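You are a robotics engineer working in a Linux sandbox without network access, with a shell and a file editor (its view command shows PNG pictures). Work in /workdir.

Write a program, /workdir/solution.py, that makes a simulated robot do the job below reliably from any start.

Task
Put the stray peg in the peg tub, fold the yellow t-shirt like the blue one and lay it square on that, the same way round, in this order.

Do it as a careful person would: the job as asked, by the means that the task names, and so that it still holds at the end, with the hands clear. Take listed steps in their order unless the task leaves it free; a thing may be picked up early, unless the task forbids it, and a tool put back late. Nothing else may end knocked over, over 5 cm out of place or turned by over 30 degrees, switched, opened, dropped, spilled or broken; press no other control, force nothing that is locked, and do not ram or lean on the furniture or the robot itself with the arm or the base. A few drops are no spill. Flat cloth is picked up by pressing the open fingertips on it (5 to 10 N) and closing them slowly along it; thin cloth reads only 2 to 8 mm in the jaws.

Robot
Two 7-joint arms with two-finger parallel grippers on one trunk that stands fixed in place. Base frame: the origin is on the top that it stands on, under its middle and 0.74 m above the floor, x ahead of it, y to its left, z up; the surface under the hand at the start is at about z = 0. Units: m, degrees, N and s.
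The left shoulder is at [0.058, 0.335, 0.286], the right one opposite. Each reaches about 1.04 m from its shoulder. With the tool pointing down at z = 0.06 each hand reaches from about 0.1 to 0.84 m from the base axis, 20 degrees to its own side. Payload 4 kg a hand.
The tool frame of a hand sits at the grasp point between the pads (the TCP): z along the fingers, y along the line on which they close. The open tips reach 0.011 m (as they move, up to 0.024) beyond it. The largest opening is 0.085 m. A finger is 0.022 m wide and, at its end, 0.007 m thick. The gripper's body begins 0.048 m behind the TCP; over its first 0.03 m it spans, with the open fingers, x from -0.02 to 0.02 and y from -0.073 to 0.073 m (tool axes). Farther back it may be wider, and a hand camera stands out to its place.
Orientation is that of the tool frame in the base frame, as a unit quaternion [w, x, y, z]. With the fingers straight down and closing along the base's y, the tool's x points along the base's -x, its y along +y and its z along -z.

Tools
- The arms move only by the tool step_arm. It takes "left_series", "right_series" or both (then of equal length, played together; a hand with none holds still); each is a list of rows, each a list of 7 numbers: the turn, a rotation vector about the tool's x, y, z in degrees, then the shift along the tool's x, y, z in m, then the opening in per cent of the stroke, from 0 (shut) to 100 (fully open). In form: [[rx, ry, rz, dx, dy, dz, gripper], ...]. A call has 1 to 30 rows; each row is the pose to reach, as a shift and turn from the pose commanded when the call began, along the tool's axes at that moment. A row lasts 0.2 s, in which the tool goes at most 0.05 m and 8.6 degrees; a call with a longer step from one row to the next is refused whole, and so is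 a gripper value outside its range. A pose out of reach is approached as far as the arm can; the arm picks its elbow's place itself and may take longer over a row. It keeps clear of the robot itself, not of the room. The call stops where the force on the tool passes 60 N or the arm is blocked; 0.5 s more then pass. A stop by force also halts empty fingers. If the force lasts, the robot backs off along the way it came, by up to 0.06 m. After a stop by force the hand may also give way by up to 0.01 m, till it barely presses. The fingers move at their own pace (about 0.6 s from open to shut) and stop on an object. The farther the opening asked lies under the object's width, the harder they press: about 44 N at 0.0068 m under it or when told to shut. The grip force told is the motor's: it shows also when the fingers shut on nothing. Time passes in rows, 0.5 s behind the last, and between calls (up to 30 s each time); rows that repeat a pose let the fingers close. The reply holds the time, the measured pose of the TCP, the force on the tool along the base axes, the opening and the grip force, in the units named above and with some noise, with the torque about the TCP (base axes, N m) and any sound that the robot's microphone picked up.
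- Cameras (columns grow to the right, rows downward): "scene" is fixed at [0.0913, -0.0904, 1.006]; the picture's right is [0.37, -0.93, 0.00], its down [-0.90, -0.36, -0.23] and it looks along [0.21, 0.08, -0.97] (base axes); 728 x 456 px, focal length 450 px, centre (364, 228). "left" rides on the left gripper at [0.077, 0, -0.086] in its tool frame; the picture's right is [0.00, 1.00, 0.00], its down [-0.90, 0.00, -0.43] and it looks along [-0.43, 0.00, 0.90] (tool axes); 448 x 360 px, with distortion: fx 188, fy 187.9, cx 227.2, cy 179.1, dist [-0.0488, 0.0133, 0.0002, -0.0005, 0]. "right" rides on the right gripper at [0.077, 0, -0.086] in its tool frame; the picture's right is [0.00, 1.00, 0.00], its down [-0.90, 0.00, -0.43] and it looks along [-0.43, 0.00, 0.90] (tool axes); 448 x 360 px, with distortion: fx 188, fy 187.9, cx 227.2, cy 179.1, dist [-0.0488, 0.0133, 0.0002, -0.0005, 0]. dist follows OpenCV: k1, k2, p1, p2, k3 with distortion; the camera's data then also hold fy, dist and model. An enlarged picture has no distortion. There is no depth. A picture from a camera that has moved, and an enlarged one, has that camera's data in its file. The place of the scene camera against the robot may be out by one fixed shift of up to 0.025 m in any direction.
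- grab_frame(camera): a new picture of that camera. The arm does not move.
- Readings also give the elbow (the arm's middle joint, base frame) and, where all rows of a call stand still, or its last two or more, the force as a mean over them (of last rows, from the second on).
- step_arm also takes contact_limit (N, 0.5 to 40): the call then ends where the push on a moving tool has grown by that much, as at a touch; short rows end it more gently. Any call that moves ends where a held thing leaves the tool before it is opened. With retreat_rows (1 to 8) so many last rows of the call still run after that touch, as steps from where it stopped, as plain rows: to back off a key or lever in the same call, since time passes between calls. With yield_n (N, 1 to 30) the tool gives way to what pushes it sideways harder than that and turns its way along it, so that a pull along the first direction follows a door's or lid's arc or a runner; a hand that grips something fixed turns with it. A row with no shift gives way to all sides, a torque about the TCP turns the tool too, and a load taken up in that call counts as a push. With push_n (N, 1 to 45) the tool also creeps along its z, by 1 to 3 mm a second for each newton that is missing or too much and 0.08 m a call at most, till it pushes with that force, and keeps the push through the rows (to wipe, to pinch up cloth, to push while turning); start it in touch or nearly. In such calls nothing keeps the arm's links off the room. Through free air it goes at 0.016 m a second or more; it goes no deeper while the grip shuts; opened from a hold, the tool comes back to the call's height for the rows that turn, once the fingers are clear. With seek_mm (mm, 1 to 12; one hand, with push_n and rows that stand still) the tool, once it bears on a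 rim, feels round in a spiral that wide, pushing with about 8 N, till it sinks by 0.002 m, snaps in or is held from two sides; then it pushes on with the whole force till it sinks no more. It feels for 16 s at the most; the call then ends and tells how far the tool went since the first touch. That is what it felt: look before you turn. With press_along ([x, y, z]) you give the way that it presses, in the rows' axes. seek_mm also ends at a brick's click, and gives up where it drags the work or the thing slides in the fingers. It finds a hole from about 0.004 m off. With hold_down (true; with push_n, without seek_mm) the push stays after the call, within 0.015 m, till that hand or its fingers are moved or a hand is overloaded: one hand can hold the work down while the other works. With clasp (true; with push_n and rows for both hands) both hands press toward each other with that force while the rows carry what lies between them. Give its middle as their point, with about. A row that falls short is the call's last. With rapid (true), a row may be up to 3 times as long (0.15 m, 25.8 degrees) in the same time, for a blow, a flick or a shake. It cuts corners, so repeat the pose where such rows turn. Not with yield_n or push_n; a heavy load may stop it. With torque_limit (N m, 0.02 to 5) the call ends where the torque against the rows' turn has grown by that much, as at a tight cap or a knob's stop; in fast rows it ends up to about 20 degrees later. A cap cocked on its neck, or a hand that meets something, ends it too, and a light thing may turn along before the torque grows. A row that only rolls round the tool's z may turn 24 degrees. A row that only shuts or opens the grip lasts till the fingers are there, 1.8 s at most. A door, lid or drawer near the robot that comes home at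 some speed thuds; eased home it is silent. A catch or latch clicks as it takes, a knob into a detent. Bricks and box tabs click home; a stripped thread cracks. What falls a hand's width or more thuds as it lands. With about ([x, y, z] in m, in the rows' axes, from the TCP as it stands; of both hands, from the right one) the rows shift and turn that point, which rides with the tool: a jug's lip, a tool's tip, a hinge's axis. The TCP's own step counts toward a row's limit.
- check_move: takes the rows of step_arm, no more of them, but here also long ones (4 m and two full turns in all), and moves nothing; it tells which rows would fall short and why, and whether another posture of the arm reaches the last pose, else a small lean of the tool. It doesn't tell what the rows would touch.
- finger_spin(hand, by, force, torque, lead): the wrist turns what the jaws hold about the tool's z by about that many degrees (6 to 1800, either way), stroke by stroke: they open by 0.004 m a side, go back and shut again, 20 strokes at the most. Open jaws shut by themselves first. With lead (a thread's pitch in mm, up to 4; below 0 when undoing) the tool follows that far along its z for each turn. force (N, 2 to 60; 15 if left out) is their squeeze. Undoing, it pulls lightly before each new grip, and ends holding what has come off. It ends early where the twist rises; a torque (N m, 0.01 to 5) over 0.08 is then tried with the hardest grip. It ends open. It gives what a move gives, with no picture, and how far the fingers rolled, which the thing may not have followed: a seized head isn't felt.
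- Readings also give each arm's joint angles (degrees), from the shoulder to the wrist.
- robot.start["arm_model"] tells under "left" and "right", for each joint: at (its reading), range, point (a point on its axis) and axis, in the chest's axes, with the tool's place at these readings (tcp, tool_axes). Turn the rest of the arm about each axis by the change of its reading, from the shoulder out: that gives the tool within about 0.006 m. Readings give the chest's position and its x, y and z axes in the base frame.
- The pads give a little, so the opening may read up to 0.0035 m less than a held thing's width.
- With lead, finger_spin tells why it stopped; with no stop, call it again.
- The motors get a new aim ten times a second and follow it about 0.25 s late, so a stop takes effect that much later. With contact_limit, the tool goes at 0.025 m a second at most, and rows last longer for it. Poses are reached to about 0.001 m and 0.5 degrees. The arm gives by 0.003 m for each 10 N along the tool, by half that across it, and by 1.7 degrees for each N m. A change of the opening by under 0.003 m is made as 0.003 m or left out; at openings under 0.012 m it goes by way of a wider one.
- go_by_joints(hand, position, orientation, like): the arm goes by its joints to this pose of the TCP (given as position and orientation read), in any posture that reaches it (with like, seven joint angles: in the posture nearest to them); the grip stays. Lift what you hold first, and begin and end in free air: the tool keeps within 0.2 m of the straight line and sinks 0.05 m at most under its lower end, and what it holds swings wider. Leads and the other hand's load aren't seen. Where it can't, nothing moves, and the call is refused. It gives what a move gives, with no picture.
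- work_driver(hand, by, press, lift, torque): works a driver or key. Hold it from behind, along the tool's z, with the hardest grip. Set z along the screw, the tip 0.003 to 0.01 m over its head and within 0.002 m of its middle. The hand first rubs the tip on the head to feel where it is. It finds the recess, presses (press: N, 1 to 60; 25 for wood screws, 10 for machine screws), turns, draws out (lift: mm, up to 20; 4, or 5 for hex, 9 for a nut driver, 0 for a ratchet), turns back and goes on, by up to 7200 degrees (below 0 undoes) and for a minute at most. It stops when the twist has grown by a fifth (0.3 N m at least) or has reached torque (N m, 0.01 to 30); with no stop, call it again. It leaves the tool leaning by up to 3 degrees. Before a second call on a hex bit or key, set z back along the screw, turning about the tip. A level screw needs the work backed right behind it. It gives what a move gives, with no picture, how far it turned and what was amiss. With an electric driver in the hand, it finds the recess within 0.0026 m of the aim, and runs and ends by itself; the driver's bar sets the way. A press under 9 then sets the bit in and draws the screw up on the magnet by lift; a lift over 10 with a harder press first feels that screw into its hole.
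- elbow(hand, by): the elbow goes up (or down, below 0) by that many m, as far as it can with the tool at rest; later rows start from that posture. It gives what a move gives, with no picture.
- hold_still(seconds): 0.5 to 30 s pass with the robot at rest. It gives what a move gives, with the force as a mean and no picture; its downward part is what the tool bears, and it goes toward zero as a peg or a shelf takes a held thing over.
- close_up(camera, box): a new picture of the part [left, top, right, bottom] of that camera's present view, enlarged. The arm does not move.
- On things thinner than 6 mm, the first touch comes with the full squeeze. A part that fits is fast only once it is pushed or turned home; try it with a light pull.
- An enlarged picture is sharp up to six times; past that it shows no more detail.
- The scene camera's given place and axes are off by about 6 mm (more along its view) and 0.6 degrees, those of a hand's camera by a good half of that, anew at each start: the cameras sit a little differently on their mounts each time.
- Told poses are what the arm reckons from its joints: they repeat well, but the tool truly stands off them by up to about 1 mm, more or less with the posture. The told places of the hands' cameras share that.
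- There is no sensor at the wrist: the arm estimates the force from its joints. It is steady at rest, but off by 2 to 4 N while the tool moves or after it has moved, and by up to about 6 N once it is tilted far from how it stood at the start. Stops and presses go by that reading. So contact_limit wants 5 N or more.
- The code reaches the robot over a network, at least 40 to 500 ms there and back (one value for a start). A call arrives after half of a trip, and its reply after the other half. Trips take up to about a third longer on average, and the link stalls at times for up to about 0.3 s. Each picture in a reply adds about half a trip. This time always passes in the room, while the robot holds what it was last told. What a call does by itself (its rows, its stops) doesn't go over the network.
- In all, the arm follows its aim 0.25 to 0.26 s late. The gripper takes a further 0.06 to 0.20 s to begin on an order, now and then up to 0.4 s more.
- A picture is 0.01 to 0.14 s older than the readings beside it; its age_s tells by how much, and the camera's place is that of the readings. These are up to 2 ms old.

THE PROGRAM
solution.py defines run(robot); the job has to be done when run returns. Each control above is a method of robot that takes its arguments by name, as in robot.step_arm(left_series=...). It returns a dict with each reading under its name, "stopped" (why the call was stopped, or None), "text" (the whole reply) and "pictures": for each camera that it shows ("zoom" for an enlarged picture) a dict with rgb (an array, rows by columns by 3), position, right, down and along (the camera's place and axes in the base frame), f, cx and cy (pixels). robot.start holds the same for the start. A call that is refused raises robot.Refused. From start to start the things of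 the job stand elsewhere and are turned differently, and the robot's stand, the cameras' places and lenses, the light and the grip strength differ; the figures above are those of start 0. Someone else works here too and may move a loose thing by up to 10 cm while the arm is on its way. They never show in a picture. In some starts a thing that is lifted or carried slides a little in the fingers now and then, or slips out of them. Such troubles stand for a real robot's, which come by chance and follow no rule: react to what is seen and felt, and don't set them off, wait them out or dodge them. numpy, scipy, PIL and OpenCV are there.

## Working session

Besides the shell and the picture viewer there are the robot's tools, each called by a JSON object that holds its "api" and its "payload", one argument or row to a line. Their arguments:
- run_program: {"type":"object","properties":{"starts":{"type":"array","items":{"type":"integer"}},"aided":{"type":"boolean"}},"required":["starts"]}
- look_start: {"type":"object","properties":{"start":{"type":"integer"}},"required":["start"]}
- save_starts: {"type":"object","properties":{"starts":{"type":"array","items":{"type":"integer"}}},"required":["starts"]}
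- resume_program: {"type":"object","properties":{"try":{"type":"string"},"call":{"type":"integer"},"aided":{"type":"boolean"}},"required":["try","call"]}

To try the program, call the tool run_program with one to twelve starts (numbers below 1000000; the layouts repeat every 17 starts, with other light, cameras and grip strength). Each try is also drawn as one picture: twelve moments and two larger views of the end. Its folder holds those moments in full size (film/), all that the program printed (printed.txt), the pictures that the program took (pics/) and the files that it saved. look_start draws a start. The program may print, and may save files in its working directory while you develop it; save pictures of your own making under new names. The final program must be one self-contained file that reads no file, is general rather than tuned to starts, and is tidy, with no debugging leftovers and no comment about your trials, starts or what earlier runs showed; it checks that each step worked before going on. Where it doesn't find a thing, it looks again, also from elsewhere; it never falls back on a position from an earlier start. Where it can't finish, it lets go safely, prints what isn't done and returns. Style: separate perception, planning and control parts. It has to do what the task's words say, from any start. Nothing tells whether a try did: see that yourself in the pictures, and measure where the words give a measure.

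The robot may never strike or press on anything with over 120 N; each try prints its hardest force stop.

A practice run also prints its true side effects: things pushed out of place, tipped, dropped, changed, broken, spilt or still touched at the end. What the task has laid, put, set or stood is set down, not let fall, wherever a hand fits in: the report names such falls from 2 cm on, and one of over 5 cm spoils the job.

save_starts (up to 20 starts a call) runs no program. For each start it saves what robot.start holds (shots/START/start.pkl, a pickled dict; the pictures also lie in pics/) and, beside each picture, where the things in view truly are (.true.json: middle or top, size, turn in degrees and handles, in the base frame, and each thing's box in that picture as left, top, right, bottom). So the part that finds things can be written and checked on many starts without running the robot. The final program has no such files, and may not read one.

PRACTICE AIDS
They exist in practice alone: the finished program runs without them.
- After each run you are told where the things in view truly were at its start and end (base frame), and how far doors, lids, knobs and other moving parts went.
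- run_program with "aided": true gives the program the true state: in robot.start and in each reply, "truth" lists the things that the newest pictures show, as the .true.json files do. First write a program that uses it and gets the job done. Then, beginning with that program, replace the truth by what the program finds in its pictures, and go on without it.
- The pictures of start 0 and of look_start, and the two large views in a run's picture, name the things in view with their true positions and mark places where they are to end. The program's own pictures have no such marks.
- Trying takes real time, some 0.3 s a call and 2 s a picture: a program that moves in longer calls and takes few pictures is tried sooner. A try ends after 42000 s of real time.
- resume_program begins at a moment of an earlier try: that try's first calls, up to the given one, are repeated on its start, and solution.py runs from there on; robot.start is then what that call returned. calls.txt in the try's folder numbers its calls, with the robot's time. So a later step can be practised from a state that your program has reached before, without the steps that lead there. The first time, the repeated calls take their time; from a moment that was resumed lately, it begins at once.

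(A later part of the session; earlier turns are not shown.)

{"api": "run_program", "payload": {
  "starts": [120,121,123,126,127,130,131,132,143,147,148,164],
  "aided": true
}}

```text
start 120: the program ran to its end; ended at 281 s after 170 calls; force stops 0; side effects: none; picture: runs/046_start120/film.png
truly, at the start (base frame, m): stray peg middle [0.318, -0.033, 0.005], turned -45.0 degrees; peg tub top [0.473, -0.133, 0.004], turned 80.0 degrees; yellow t-shirt middle [0.33, 0.151, 0.022], its own corners (two of the hem, then the upper outer ends) [[0.383, 0.151, 0.005], [0.363, 0.145, 0.002], [0.3, 0.211, 0.001], [0.406, 0.063, 0.001]], the middle of its top edge [0.278, 0.112, 0.002], 23% lying open; peg tub middle [0.473, -0.133, 0.02], turned 80.0 degrees; folded blue t-shirt middle [0.307, 0.48, 0.031], turned 62.0 degrees; folded green t-shirt middle [0.314, 0.482, 0.01], turned 60.0 degrees
truly, at the end (base frame, m): stray peg middle [0.476, -0.13, 0.009], turned -100.0 degrees; peg tub top [0.476, -0.134, 0.004], turned 78.0 degrees; yellow t-shirt middle [0.319, 0.477, 0.057], its own corners (two of the hem, then the upper outer ends) [[0.254, 0.438, 0.066], [0.289, 0.547, 0.048], [0.253, 0.479, 0.06], [0.27, 0.506, 0.045]], the middle of its top edge [0.209, 0.54, 0.043], 31% lying open

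start 121: the program ran to its end; ended at 86 s after 60 calls; force stops 0; side effects: none; picture: runs/046_start121/film.png
truly, at the start (base frame, m): stray peg middle [0.154, -0.113, 0.005], turned -50.0 degrees; peg tub top [0.451, -0.191, 0.004], turned 109.0 degrees; yellow t-shirt middle [0.387, 0.171, 0.022], its own corners (two of the hem, then the upper outer ends) [[0.439, 0.171, 0.005], [0.419, 0.165, 0.002], [0.356, 0.232, 0.001], [0.461, 0.083, 0.001]], the middle of its top edge [0.334, 0.132, 0.002], 22% lying open; peg tub middle [0.451, -0.191, 0.02], turned 109.0 degrees; folded blue t-shirt middle [0.283, 0.395, 0.031], turned 105.0 degrees; folded green t-shirt middle [0.281, 0.397, 0.01], turned 102.0 degrees
truly, at the end (base frame, m): stray peg middle [0.154, -0.113, 0.005], turned -50.0 degrees; peg tub top [0.451, -0.191, 0.004], turned 109.0 degrees; yellow t-shirt middle [0.387, 0.171, 0.022], its own corners (two of the hem, then the upper outer ends) [[0.439, 0.171, 0.005], [0.419, 0.165, 0.002], [0.356, 0.232, 0.001], [0.461, 0.083, 0.001]], the middle of its top edge [0.334, 0.132, 0.002], 22% lying open

start 123: the program ran to its end; ended at 261 s after 166 calls; force stops 0; side effects: none; picture: runs/046_start123/film.png
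truly, at the start (base frame, m): stray peg middle [0.272, -0.082, 0.005], turned 164.0 degrees; peg tub top [0.491, -0.127, 0.004], turned 92.0 degrees; yellow t-shirt middle [0.312, 0.137, 0.022], its own corners (two of the hem, then the upper outer ends) [[0.364, 0.137, 0.005], [0.344, 0.131, 0.002], [0.283, 0.199, 0.001], [0.385, 0.048, 0.001]], the middle of its top edge [0.258, 0.1, 0.002], 23% lying open; peg tub middle [0.491, -0.127, 0.02], turned 92.0 degrees; folded blue t-shirt middle [0.266, 0.519, 0.031], turned 69.0 degrees; folded green t-shirt middle [0.272, 0.522, 0.01], turned 66.0 degrees
truly, at the end (base frame, m): stray peg middle [0.489, -0.13, 0.009], turned 90.0 degrees; peg tub top [0.491, -0.127, 0.004], turned 92.0 degrees; yellow t-shirt middle [0.282, 0.521, 0.057], its own corners (two of the hem, then the upper outer ends) [[0.212, 0.522, 0.046], [0.265, 0.586, 0.058], [0.231, 0.505, 0.066], [0.238, 0.564, 0.043]], the middle of its top edge [0.172, 0.578, 0.043], 30% lying open

start 126: the program ran to its end; ended at 324 s after 176 calls; force stops 0; side effects: none; picture: runs/046_start126/film.png
truly, at the start (base frame, m): stray peg middle [0.114, -0.088, 0.005], turned -159.0 degrees; peg tub top [0.327, -0.102, 0.004], turned 55.0 degrees; yellow t-shirt middle [0.331, 0.202, 0.022], its own corners (two of the hem, then the upper outer ends) [[0.382, 0.216, 0.005], [0.364, 0.204, 0.002], [0.286, 0.253, 0.001], [0.427, 0.137, 0.001]], the middle of its top edge [0.29, 0.151, 0.002], 23% lying open; peg tub middle [0.327, -0.102, 0.02], turned 55.0 degrees; folded blue t-shirt middle [0.312, 0.512, 0.031], turned 87.0 degrees; folded green t-shirt middle [0.314, 0.523, 0.01], turned 84.0 degrees
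truly, at the end (base frame, m): stray peg middle [0.329, -0.099, 0.009], turned -125.0 degrees; peg tub top [0.327, -0.102, 0.004], turned 55.0 degrees; yellow t-shirt middle [0.325, 0.512, 0.054], its own corners (two of the hem, then the upper outer ends) [[0.266, 0.474, 0.056], [0.261, 0.553, 0.052], [0.257, 0.535, 0.046], [0.277, 0.532, 0.048]], the middle of its top edge [0.194, 0.514, 0.033], 31% lying open

start 127: the program ran to its end; ended at 525 s after 265 calls; force stops 0; side effects: none; picture: runs/046_start127/film.png
truly, at the start (base frame, m): stray peg middle [0.335, -0.024, 0.005], turned 78.0 degrees; peg tub top [0.469, -0.197, 0.004], turned 91.0 degrees; yellow t-shirt middle [0.465, 0.144, 0.022], its own corners (two of the hem, then the upper outer ends) [[0.512, 0.167, 0.005], [0.497, 0.152, 0.002], [0.412, 0.186, 0.001], [0.57, 0.097, 0.001]], the middle of its top edge [0.434, 0.087, 0.002], 23% lying open; peg tub middle [0.469, -0.197, 0.02], turned 91.0 degrees; folded blue t-shirt middle [0.4, 0.362, 0.031], turned 84.0 degrees; folded green t-shirt middle [0.403, 0.376, 0.01], turned 81.0 degrees
truly, at the end (base frame, m): stray peg middle [0.469, -0.199, 0.009], turned 90.0 degrees; peg tub top [0.469, -0.197, 0.004], turned 91.0 degrees; yellow t-shirt middle [0.414, 0.37, 0.055], its own corners (two of the hem, then the upper outer ends) [[0.334, 0.356, 0.048], [0.357, 0.415, 0.049], [0.356, 0.458, 0.045], [0.353, 0.384, 0.052]], the middle of its top edge [0.293, 0.381, 0.043], 31% lying open

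start 130: the program ran to its end; ended at 582 s after 329 calls; force stops 0; side effects: none; picture: runs/046_start130/film.png
truly, at the start (base frame, m): stray peg middle [0.104, -0.005, 0.005], turned -100.0 degrees; peg tub top [0.346, -0.099, 0.004], turned -102.0 degrees; yellow t-shirt middle [0.315, 0.164, 0.022], its own corners (two of the hem, then the upper outer ends) [[0.367, 0.159, 0.005], [0.347, 0.155, 0.002], [0.292, 0.228, 0.001], [0.381, 0.069, 0.001]], the middle of its top edge [0.259, 0.132, 0.002], 23% lying open; peg tub middle [0.346, -0.099, 0.02], turned -102.0 degrees; folded blue t-shirt middle [0.324, 0.459, 0.031], turned 118.0 degrees; folded green t-shirt middle [0.322, 0.471, 0.01], turned 116.0 degrees
truly, at the end (base frame, m): stray peg middle [0.351, -0.099, 0.009], turned -108.0 degrees; peg tub top [0.355, -0.1, 0.004], turned -103.0 degrees; yellow t-shirt middle [0.35, 0.468, 0.056], its own corners (two of the hem, then the upper outer ends) [[0.301, 0.417, 0.048], [0.273, 0.459, 0.048], [0.324, 0.413, 0.063], [0.282, 0.45, 0.055]], the middle of its top edge [0.242, 0.4, 0.043], 30% lying open

start 131: the program ran to its end; ended at 55 s after 50 calls; force stops 0; side effects: none; picture: runs/046_start131/film.png
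truly, at the start (base frame, m): stray peg middle [0.337, -0.089, 0.005], turned 159.0 degrees; peg tub top [0.538, -0.273, 0.004], turned 118.0 degrees; yellow t-shirt middle [0.424, 0.049, 0.022], its own corners (two of the hem, then the upper outer ends) [[0.476, 0.047, 0.005], [0.456, 0.041, 0.002], [0.395, 0.111, 0.001], [0.496, -0.042, 0.001]], the middle of its top edge [0.37, 0.012, 0.002], 23% lying open; peg tub middle [0.538, -0.273, 0.02], turned 118.0 degrees; folded blue t-shirt middle [0.44, 0.26, 0.031], turned 108.0 degrees; folded green t-shirt middle [0.438, 0.264, 0.01], turned 105.0 degrees
truly, at the end (base frame, m): stray peg middle [0.538, -0.271, 0.009], turned 118.0 degrees; peg tub top [0.538, -0.273, 0.004], turned 118.0 degrees; yellow t-shirt middle [0.424, 0.049, 0.022], its own corners (two of the hem, then the upper outer ends) [[0.476, 0.047, 0.005], [0.456, 0.041, 0.002], [0.395, 0.111, 0.001], [0.496, -0.042, 0.001]], the middle of its top edge [0.37, 0.012, 0.002], 23% lying open

start 132: the program ran to its end; ended at 384 s after 223 calls; force stops 0; side effects: none; picture: runs/046_start132/film.png
truly, at the start (base frame, m): stray peg middle [0.368, -0.135, 0.005], turned 58.0 degrees; peg tub top [0.406, -0.301, 0.004], turned 75.0 degrees; yellow t-shirt middle [0.422, 0.146, 0.022], its own corners (two of the hem, then the upper outer ends) [[0.47, 0.167, 0.005], [0.455, 0.153, 0.002], [0.371, 0.191, 0.001], [0.526, 0.095, 0.001]], the middle of its top edge [0.389, 0.09, 0.002], 23% lying open; peg tub middle [0.406, -0.301, 0.02], turned 75.0 degrees; folded blue t-shirt middle [0.316, 0.39, 0.031], turned 76.0 degrees; folded green t-shirt middle [0.32, 0.4, 0.01], turned 74.0 degrees
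truly, at the end (base frame, m): stray peg middle [0.405, -0.304, 0.009], turned 73.0 degrees; peg tub top [0.406, -0.301, 0.004], turned 75.0 degrees; yellow t-shirt middle [0.326, 0.388, 0.057], its own corners (two of the hem, then the upper outer ends) [[0.222, 0.383, 0.051], [0.27, 0.458, 0.046], [0.274, 0.375, 0.068], [0.28, 0.412, 0.056]], the middle of its top edge [0.217, 0.425, 0.043], 29% lying open

start 143: the program ran to its end; ended at 666 s after 323 calls; force stops 0; side effects: none; picture: runs/046_start143/film.png
truly, at the start (base frame, m): stray peg middle [0.114, -0.088, 0.005], turned -159.0 degrees; peg tub top [0.327, -0.102, 0.004], turned 55.0 degrees; yellow t-shirt middle [0.331, 0.202, 0.022], its own corners (two of the hem, then the upper outer ends) [[0.382, 0.216, 0.005], [0.364, 0.204, 0.002], [0.286, 0.253, 0.001], [0.427, 0.137, 0.001]], the middle of its top edge [0.29, 0.151, 0.002], 23% lying open; peg tub middle [0.327, -0.102, 0.02], turned 55.0 degrees; folded blue t-shirt middle [0.312, 0.512, 0.031], turned 87.0 degrees; folded green t-shirt middle [0.314, 0.523, 0.01], turned 84.0 degrees
truly, at the end (base frame, m): stray peg middle [0.33, -0.096, 0.009], turned -125.0 degrees; peg tub top [0.326, -0.101, 0.004], turned 55.0 degrees; yellow t-shirt middle [0.329, 0.515, 0.057], its own corners (two of the hem, then the upper outer ends) [[0.25, 0.492, 0.05], [0.266, 0.592, 0.046], [0.277, 0.504, 0.066], [0.277, 0.523, 0.053]], the middle of its top edge [0.219, 0.502, 0.043], 28% lying open

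start 147: the program ran to its end; ended at 903 s after 494 calls; force stops 0; side effects: none; picture: runs/046_start147/film.png
truly, at the start (base frame, m): stray peg middle [0.104, -0.005, 0.005], turned -100.0 degrees; peg tub top [0.346, -0.098, 0.004], turned -102.0 degrees; yellow t-shirt middle [0.315, 0.165, 0.022], its own corners (two of the hem, then the upper outer ends) [[0.367, 0.159, 0.005], [0.347, 0.155, 0.002], [0.292, 0.229, 0.001], [0.381, 0.069, 0.001]], the middle of its top edge [0.259, 0.132, 0.002], 23% lying open; peg tub middle [0.346, -0.098, 0.02], turned -102.0 degrees; folded blue t-shirt middle [0.324, 0.46, 0.031], turned 118.0 degrees; folded green t-shirt middle [0.322, 0.471, 0.01], turned 116.0 degrees
truly, at the end (base frame, m): stray peg middle [0.35, -0.093, 0.009], turned -103.0 degrees; peg tub top [0.353, -0.101, 0.004], turned -102.0 degrees; yellow t-shirt middle [0.353, 0.142, 0.002], its own corners (two of the hem, then the upper outer ends) [[0.162, -0.028, 0.013], [0.438, -0.069, 0.017], [0.539, 0.158, -0.077], [0.165, 0.32, 0.009]], the middle of its top edge [0.417, 0.302, 0.002], 81% lying open

start 148: the program ran to its end; ended at 283 s after 153 calls; force stops 0; side effects: none; picture: runs/046_start148/film.png
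truly, at the start (base frame, m): stray peg middle [0.337, -0.089, 0.005], turned 159.0 degrees; peg tub top [0.538, -0.273, 0.004], turned 118.0 degrees; yellow t-shirt middle [0.424, 0.049, 0.022], its own corners (two of the hem, then the upper outer ends) [[0.476, 0.047, 0.005], [0.456, 0.041, 0.002], [0.395, 0.111, 0.001], [0.496, -0.042, 0.001]], the middle of its top edge [0.37, 0.012, 0.002], 23% lying open; peg tub middle [0.538, -0.273, 0.02], turned 118.0 degrees; folded blue t-shirt middle [0.44, 0.26, 0.031], turned 108.0 degrees; folded green t-shirt middle [0.438, 0.264, 0.01], turned 105.0 degrees
truly, at the end (base frame, m): stray peg middle [0.538, -0.275, 0.009], turned 117.0 degrees; peg tub top [0.538, -0.273, 0.004], turned 118.0 degrees; yellow t-shirt middle [0.455, 0.272, 0.055], its own corners (two of the hem, then the upper outer ends) [[0.39, 0.226, 0.065], [0.333, 0.27, 0.052], [0.437, 0.224, 0.063], [0.408, 0.281, 0.049]], the middle of its top edge [0.361, 0.214, 0.048], 27% lying open

start 164: the program ran to its end; ended at 805 s after 447 calls; force stops 0; side effects: none; picture: runs/046_start164/film.png
truly, at the start (base frame, m): stray peg middle [0.104, -0.005, 0.005], turned -100.0 degrees; peg tub top [0.346, -0.098, 0.004], turned -102.0 degrees; yellow t-shirt middle [0.315, 0.165, 0.022], its own corners (two of the hem, then the upper outer ends) [[0.367, 0.159, 0.005], [0.347, 0.155, 0.002], [0.292, 0.229, 0.001], [0.381, 0.069, 0.001]], the middle of its top edge [0.259, 0.132, 0.002], 23% lying open; peg tub middle [0.346, -0.098, 0.02], turned -102.0 degrees; folded blue t-shirt middle [0.324, 0.46, 0.031], turned 118.0 degrees; folded green t-shirt middle [0.322, 0.471, 0.01], turned 116.0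 degrees
truly, at the end (base frame, m): stray peg middle [0.353, -0.095, 0.009], turned -102.0 degrees; peg tub top [0.357, -0.103, 0.004], turned -99.0 degrees; yellow t-shirt middle [0.347, 0.473, 0.055], its own corners (two of the hem, then the upper outer ends) [[0.378, 0.386, 0.046], [0.265, 0.484, 0.046], [0.308, 0.431, 0.05], [0.306, 0.445, 0.042]], the middle of its top edge [0.237, 0.399, 0.044], 32% lying open
```

```bash
cd /workdir; for d in runs/046_*; do echo "== $d"; grep -E 'MISSED|STRIP|PACKET|FINAL|RESULT' $d/log.txt | cut -c1-210 | tr '\n' '~' | sed 's/\]~/] /g' | tr '~' '\n'; done; tail -30 runs/046_start121/log.txt | cut -c1-260; tail -22 runs/046_start131/log.txt | cut -c1-260
```

```text
== runs/046_start120
STRIP [-0.433  0.003] 87/-90 90/-91 91/-91 90/-89 89/-90 89/-89 86/-87 80/-86 wid=0.4 sid=0.1 hem=0.2
MISSED ['right'] PACKET -5.7 back 0.000 hid 0.005 [-0.23 -0.01] 90/-89 88/-91 89/-91 91/-88 92/-88 len=0.7 wid=0.4 sid=0.2 squ=0.2
FINAL [-0.117  0.12 ] 94/-87 94/-88 102/-99 106/-103 98/-100 len=0.4 wid=0.1 sid=0.7 squ=0.3 edg=0.4 wid=0.7 tur=0.0 col=0.0 smo=0.7 blue 0.0
RESULT Done: the peg is in the tub and the yellow t-shirt lies folded on the blue one.
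== runs/046_start121
RESULT Not done: put the peg in the tub; fold the yellow t-shirt and lay it on the blue one (the peg could not be put in the tub).
== runs/046_start123
STRIP [-0.438  0.006] 87/-90 88/-88 88/-88 88/-88 88/-88 87/-87 86/-85 84/-84 wid=0.2 sid=0.0 hem=0.1
PACKET -0.3 back 0.000 hid 0.003 [-0.222  0.001] 88/-90 86/-89 90/-88 90/-91 91/-92 len=0.2 wid=0.2 sid=0.3 squ=0.2
FINAL [-0.123  0.123] 95/-85 98/-87 109/-91 107/-97 99/-96 len=0.4 wid=0.0 sid=0.5 squ=0.3 edg=0.5 wid=0.5 tur=0.1 col=0.0 smo=0.7 blue 0.0
RESULT Done: the peg is in the tub and the yellow t-shirt lies folded on the blue one.
== runs/046_start126
STRIP [-0.431  0.008] 83/-86 89/-95 89/-89 88/-87 86/-86 85/-85 85/-84 85/-82 wid=0.2 sid=0.6 hem=0.1
PACKET -0.9 back 0.000 hid 0.010 [-0.223  0.008] 88/-92 89/-89 90/-90 90/-87 88/-87 len=0.6 wid=0.3 sid=0.3 squ=0.1
FINAL [-0.125  0.12 ] 87/-84 95/-87 100/-96 103/-101 87/-101 len=0.6 wid=0.1 sid=0.7 squ=0.3 edg=0.4 wid=0.4 tur=0.3 col=0.3 smo=0.6 blue 0.0
RESULT Done: the peg is in the tub and the yellow t-shirt lies folded on the blue one.
== runs/046_start127
MISSED ['left'] STRIP [-0.426 -0.028] 94/-95 95/-96 95/-94 93/-92 92/-92 89/-90 84/-85 79/-82 wid=0.6 sid=0.2 hem=0.3
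PACKET 1.6 back 0.051 hid 0.014 [-0.21   0.012] 101/-98 100/-97 96/-96 94/-95 87/-89 len=0.2 wid=0.9 sid=0.3 squ=0.3
FINAL [-0.125  0.12 ] 91/-93 95/-96 100/-104 109/-107 102/-103 len=0.6 wid=0.4 sid=0.6 squ=0.3 edg=0.5 wid=0.9 tur=0.0 col=0.2 smo=0.6 blue 0.0
MISSED ['right'] STRIP [-0.423 -0.028] 90/-85 93/-95 91/-91 92/-90 92/-88 87/-88 82/-85 74/-84 wid=0.4 sid=0.4 hem=0.3
PACKET 0.3 back 0.053 hid 0.013 [-0.204  0.022] 92/-97 94/-95 94/-95 96/-90 60/-82 len=0.3 wid=0.7 sid=0.2 squ=0.2
FINAL [-0.114  0.117] 99/-90 103/-93 108/-96 109/-100 106/-100 len=0.0 wid=0.4 sid=0.4 squ=0.2 edg=0.6 wid=0.7 tur=0.0 col=0.3 smo=0.6 blue 0.0
RESULT Done: the peg is in the tub and the yellow t-shirt lies folded on the blue one.
== runs/046_start130
STRIP [-0.422 -0.041] 0/0 93/-90 86/-86 86/-86 85/-84 83/-84 81/-83 80/-79 wid=0.1 sid=0.5 hem=0.2
PACKET 1.3 back 0.073 hid 0.019 [-0.19   0.017] 96/-96 95/-92 90/-89 87/-90 0/0 len=0.3 wid=0.5 sid=0.4 squ=0.2
FINAL [-0.098  0.117] 86/-87 86/-89 89/-95 106/-98 78/-91 len=0.4 wid=0.4 sid=1.1 squ=0.3 edg=0.6 wid=0.5 tur=0.2 col=0.3 smo=0.7 blue 0.0
STRIP [-0.429 -0.044] 0/0 90/-88 89/-90 88/-87 86/-86 85/-86 85/-85 81/-82 wid=0.3 sid=0.2 hem=0.2
PACKET 1.2 back 0.064 hid 0.010 [-0.21   0.002] 92/-92 91/-87 89/-91 84/-91 82/-49 len=0.1 wid=0.4 sid=0.2 squ=0.2
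FINAL [-0.12   0.122] 82/-92 83/-96 86/-103 89/-109 89/-100 len=0.5 wid=0.1 sid=0.5 squ=0.2 edg=0.5 wid=0.3 tur=0.1 col=0.2 smo=0.6 blue 0.0
RESULT Done: the peg is in the tub and the yellow t-shirt lies folded on the blue one.
== runs/046_start131
RESULT Not done: fold the yellow t-shirt and lay it on the blue one (the yellow shirt was not found).
== runs/046_start132
STRIP [-0.439  0.008] 88/-97 92/-95 92/-88 90/-90 88/-89 87/-87 85/-86 82/-85 wid=0.3 sid=0.4 hem=0.2
PACKET -0.7 back 0.000 hid -inf [-0.213  0.004] 95/-96 95/-94 93/-92 89/-95 88/-59 len=0.1 wid=0.6 sid=0.2 squ=0.2
FINAL [-0.113  0.114] 93/-93 98/-91 107/-95 111/-100 101/-99 len=0.2 wid=0.2 sid=0.6 squ=0.2 edg=0.6 wid=0.7 tur=0.1 col=0.3 smo=0.7 blue 0.0
RESULT Done: the peg is in the tub and the yellow t-shirt lies folded on the blue one.
== runs/046_start143
MISSED ['left'] MISSED ['right'] STRIP [-0.426  0.006] 78/-79 80/-83 81/-83 82/-80 81/-81 80/-81 78/-79 92/-76 wid=0.2 sid=0.5 hem=0.1
PACKET 2.0 back 0.000 hid 0.011 [-0.212  0.009] 77/-81 89/-87 85/-85 84/-84 77/-82 len=0.1 wid=0.1 sid=0.4 squ=0.3
FINAL [-0.12   0.124] 87/-73 101/-79 112/-90 106/-94 79/-72 len=0.2 wid=0.1 sid=0.8 squ=0.6 edg=0.8 wid=0.5 tur=0.4 col=1.3 smo=0.7 blue 0.0
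MISSED ['right'] STRIP [-0.426  0.01 ] 86/-99 92/-98 90/-95 91/-85 91/-88 89/-88 86/-88 81/-89 wid=0.4 sid=0.7 hem=0.1
PACKET -1.1 back 0.000 hid 0.014 [-0.199  0.008] 90/-97 93/-99 94/-89 90/-90 0/0 len=0.2 wid=0.7 sid=0.4 squ=0.2
FINAL [-0.11  0.12] 94/-78 93/-91 97/-108 99/-112 93/-87 len=0.2 wid=0.3 sid=0.7 squ=0.5 edg=0.7 wid=0.8 tur=0.5 col=0.6 smo=0.7 blue 0.0
RESULT Done: the peg is in the tub and the yellow t-shirt lies folded on the blue one.
== runs/046_start147
MISSED ['left'] STRIP [-0.427 -0.038] 71/-76 97/-95 92/-89 90/-90 87/-88 85/-86 85/-85 78/-80 wid=0.4 sid=0.4 hem=0.3
MISSED ['left'] STRIP [-0.434 -0.035] 82/41 88/-87 87/-86 86/-85 85/-86 83/-86 83/-83 77/-82 wid=0.1 sid=0.2 hem=0.2
RESULT Not done: fold the yellow t-shirt and lay it on the blue one (the yellow shirt could not be spread flat).
== runs/046_start148
MISSED ['left'] STRIP [-0.431  0.005] 82/-90 91/-89 88/-88 87/-87 85/-87 85/-86 83/-83 79/-82 wid=0.2 sid=0.3 hem=0.2
MISSED ['left'] PACKET 4.5 back 0.000 hid -inf [-0.205  0.019] 81/-100 88/-98 95/-88 100/-82 -10/-68 len=0.3 wid=0.5 sid=0.7 squ=0.4
FINAL [-0.107  0.125] 105/-75 101/-84 93/-93 91/-101 82/-79 len=0.3 wid=0.3 sid=0.5 squ=0.2 edg=0.7 wid=0.0 tur=0.7 col=0.1 smo=0.7 blue 0.0
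RESULT Done: the peg is in the tub and the yellow t-shirt lies folded on the blue one.
== runs/046_start164
MISSED ['left'] MISSED ['right'] MISSED ['right'] STRIP [-0.428 -0.032] 96/-89 102/-95 89/-93 92/-90 90/-90 87/-89 84/-87 82/-82 wid=0.5 sid=0.8 hem=0.3
STRIP [-0.432 -0.034] 95/-80 93/-91 88/-89 90/-87 89/-88 86/-87 83/-86 80/-83 wid=0.2 sid=0.3 hem=0.2
MISSED ['right'] STRIP [-0.439 -0.047] 0/0 100/-101 95/-98 95/-94 93/-93 91/-90 85/-87 80/-83 wid=0.8 sid=0.5 hem=0.3
MISSED ['right'] PACKET -5.0 back 0.070 hid 0.004 [-0.232  0.004] 97/-98 101/-103 99/-99 97/-95 96/-92 len=0.7 wid=1.0 sid=0.3 squ=0.3
FINAL [-0.122  0.131] 99/-91 94/-104 95/-117 93/-118 88/-102 len=0.7 wid=0.4 sid=0.6 squ=0.4 edg=0.9 wid=0.8 tur=0.5 col=0.2 smo=0.6 blue 0.0
RESULT Done: the peg is in the tub and the yellow t-shirt lies folded on the blue one.
   cand 0.13 [ 0.155 -0.114] [0.074 0.021] 0.21 1.0 1.0 0.19
peg Box(origin=array([ 0.15480489, -0.11400616]), angle=128.45946858012823, size=array([0.07388654, 0.02070937]), top=0.01) Pose(p=array([ 0.15480489, -0.11400616,  0.026     ]), side=np.float64(-51.540531419871726), lean=array([  6., -12.]), gap=0.034) 0.0
  [51.7 55s] | r [ 0.141 -0.087  0.157] s-52 l[  6. -12.] d[-0. -1. -1.] g49.9 F[-2.1, 0.4, 0.1] e-0.22 | l [0.42 0.5  0.42] s0 l[0. 0.] d[-0.  0. -0.] g85.3 F[-0.2, -0.4, 0.2] e0.35
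  [55.8 59s] | l [0.28 0.21 0.46] s0 l[-2.  0.] d[-0.  0.  0.] g85.3 F[0.6, -0.1, -0.6] e0.35 | r [ 0.28 -0.09  0.46] s0 l[-2.  0.] d[-0. -0. -0.] g85.3 F[-1.4, -0.6, -2.0] e-0.32
   cand 0.07 [ 0.156 -0.114] [0.074 0.019] 0.11 1.0 1.0 0.1
   cand 0.1 [ 0.156 -0.114] [0.071 0.017] 0.11 1.0 1.0 0.11
peg Box(origin=array([ 0.15618852, -0.11442621]), angle=128.78214275852415, size=array([0.07140815, 0.01686443]), top=0.01) Pose(p=array([ 0.15618852, -0.11442621,  0.026     ]), side=np.float64(-51.21785724147581), lean=array([  8., -12.]), gap=0.034) 0.0
  [61.8 65s] | r [ 0.138 -0.087  0.157] s-51 l[  8. -12.] d[-0. -1.  0.] g50.5 F[0.5, 1.0, 0.1] e-0.22 | l [0.42 0.5  0.42] s0 l[0. 0.] d[-0.  0.  0.] g85.3 F[0.8, 0.0, -1.1] e0.35
  [65.8 68s] | l [0.28  0.211 0.46 ] s0 l[-2.  0.] d[-0.  1.  0.] g85.3 F[0.3, 0.8, -0.3] e0.35 | r [ 0.28 -0.09  0.46] s0 l[-2.  0.] d[-0.  0. -0.] g85.3 F[-0.4, 0.4, -0.8] e-0.31
   cand 0.07 [ 0.156 -0.114] [0.075 0.019] 0.12 1.0 1.0 0.11
   cand 0.1 [ 0.156 -0.115] [0.071 0.018] 0.13 1.0 1.0 0.12
peg Box(origin=array([ 0.15604103, -0.11454916]), angle=129.0917525354224, size=array([0.07140813, 0.01763265]), top=0.01) Pose(p=array([ 0.15604103, -0.11454916,  0.026     ]), side=np.float64(-50.908247464577585), lean=array([  8., -12.]), gap=0.034) 0.0
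  [71.7 73s] | r [ 0.137 -0.087  0.156] s-51 l[  8. -12.] d[-0. -1. -0.] g49.9 F[-0.4, 0.8, -0.9] e-0.22 | l [0.419 0.501 0.42 ] s0 l[0. 0.] d[-1.  1.  0.] g85.3 F[0.9, 0.1, 0.0] e0.35
  [75.9 76s] | l [0.28 0.21 0.46] s0 l[-2.  0.] d[-0.  0.  0.] g85.3 F[0.2, 0.1, -0.6] e0.35 | r [ 0.28 -0.09  0.46] s0 l[-2.  0.] d[-0.  0. -0.] g85.3 F[-1.0, 0.9, -2.4] e-0.31
   cand 0.07 [ 0.156 -0.114] [0.075 0.019] 0.12 1.0 1.0 0.11
   cand 0.1 [ 0.156 -0.114] [0.072 0.017] 0.12 1.0 1.0 0.12
peg Box(origin=array([ 0.15565985, -0.11424182]), angle=129.26427374600726, size=array([0.07236841, 0.01744059]), top=0.01) Pose(p=array([ 0.15565985, -0.11424182,  0.026     ]), side=np.float64(-50.73572625399278), lean=array([  8., -12.]), gap=0.034) 0.0
  [81.9 82s] | r [ 0.137 -0.086  0.156] s-51 l[  8. -12.] d[ 0. -0. -0.] g49.9 F[-0.7, 1.5, -0.1] e-0.22 | l [0.419 0.5   0.42 ] s0 l[0. 0.] d[-1.  0.  0.] g85.3 F[0.6, -0.8, -0.5] e0.35
RESULT Not done: put the peg in the tub; fold the yellow t-shirt and lay it on the blue one (the peg could not be put in the tub).
Traceback (most recent call last):
  File "solution.py", line 2183, in run
    step()
    ~~~~^^
  File "solution.py", line 1874, in stow_peg
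    raise Failure("the peg could not be put in the tub")
<run_path>.Failure: the peg could not be put in the tub

  [85.3 85s] | l [0.32 0.25 0.52] s0 l[8. 0.] d[-0. -0.  0.] g85.3 F[0.9, -0.1, 0.1] e0.35 | r [ 0.3   -0.05   0.501] s0 l[10.  0.] d[ 0. -0.  1.] g85.3 F[0.0, 0.8, -2.4] e-0.30
TRUTH {'name': 'yellow t-shirt', 'centre': [0.387, 0.171, 0.022], 'corners': [[0.314, 0.238, 0.01], [0.374, 0.052, 0.013], [0.483, 0.087, 0.015], [0.477, 0.237, 0.002]], 'top_z': 0.07, 'own_corners': [[0.439, 0.171, 0.005], [0.419, 0.165, 0.002], [0.356, 0.232
done
  [49.9 54s] | l [0.38  0.451 0.479] s0 l[0. 0.] d[ 0.  1. -1.] g85.2 F[0.8, -0.6, 2.4] e0.35
  [52.1 56s] | l [0.4  0.21 0.52] s0 l[8. 0.] d[-0. -0. -1.] g85.2 F[-0.1, -0.7, 2.8] e0.33 | r [ 0.38 -0.09  0.5 ] s0 l[10.  0.] d[-0. -0.  0.] g85.2 F[1.7, -1.3, -1.1] e-0.30
  [53.7 59s] | l [0.32 0.25 0.52] s0 l[8. 0.] d[-0. -0.  0.] g85.2 F[1.1, -0.7, 0.8] e0.34 | r [ 0.3  -0.05  0.5 ] s0 l[10.  0.] d[-0.  0.  0.] g85.2 F[0.6, 0.1, -4.0] e-0.31
RESULT Not done: fold the yellow t-shirt and lay it on the blue one (the yellow shirt was not found).
Traceback (most recent call last):
  File "solution.py", line 2183, in run
    step()
    ~~~~^^
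  File "solution.py", line 2166, in stack_shirt
    if self.fold_and_stack(allowed + 0.15) and max(self.faults_on_pile().values()) < allowed:
       ~~~~~~~~~~~~~~~~~~~^^^^^^^^^^^^^^^^
  File "solution.py", line 2136, in fold_and_stack
    seen = self.spread()
  File "solution.py", line 2071, in spread
    seen = self.look_at_shirt()
  File "solution.py", line 1919, in look_at_shirt
    raise Failure("the yellow shirt was not found")
<run_path>.Failure: the yellow shirt was not found

  [54.9 61s] | l [0.32 0.25 0.52] s0 l[8. 0.] d[-0. -0.  0.] g85.2 F[1.2, -0.7, 0.8] e0.34 | r [ 0.3  -0.05  0.5 ] s0 l[10.  0.] d[-0.  0.  0.] g85.2 F[0.7, 0.1, -4.0] e-0.31
TRUTH {'name': 'yellow t-shirt', 'centre': [0.424, 0.049, 0.022], 'corners': [[0.353, 0.119, 0.01], [0.4, -0.064, 0.02], [0.518, -0.038, 0.015], [0.516, 0.112, 0.002]], 'top_z': 0.07, 'own_corners': [[0.476, 0.047, 0.005], [0.456, 0.041, 0.002], [0.395, 0.111,
done
```

```bash
cd /workdir && ls && wc -l src/* && ls runs | tail -15 && ls runs/046_start121 runs/046_start121/pics | head -60
```

```text
build.py
dev
pics
runs
shots
solution.py
src
start0
   183 src/00_head.py
   135 src/10_camera.py
   207 src/11_relief.py
   139 src/12_things.py
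   315 src/13_shirt.py
   120 src/20_reach.py
   277 src/21_spread.py
   127 src/22_fold.py
   158 src/30_control.py
    32 src/31_eyes.py
   195 src/40_job.py
   303 src/41_cloth.py
    52 src/dbg.py
  2243 total
045_start95
045_start96
045_start98
046_start120
046_start121
046_start123
046_start126
046_start127
046_start130
046_start131
046_start132
046_start143
046_start147
046_start148
046_start164
runs/046_start121:
calib.pkl
calls.txt
film
film.png
log.txt
pics
printed.txt
solution.py

runs/046_start121/pics:
000_left.json
000_left.png
000_right.json
000_right.png
000_scene.json
000_scene.png
003_left.json
003_left.png
004_right.json
004_right.png
005_zoom.json
005_zoom.png
007_zoom.json
007_zoom.png
012_left.json
012_left.png
013_right.json
013_right.png
014_zoom.json
014_zoom.png
015_zoom.json
015_zoom.png
019_left.json
019_left.png
020_right.json
020_right.png
021_zoom.json
021_zoom.png
022_zoom.json
022_zoom.png
023_zoom.json
023_zoom.png
024_zoom.json
024_zoom.png
027_right.json
027_right.png
029_left.json
029_left.png
030_right.json
030_right.png
032_zoom.json
032_zoom.png
033_zoom.json
033_zoom.png
035_right.json
035_right.png
038_left.json
038_left.png
039_right.json
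```

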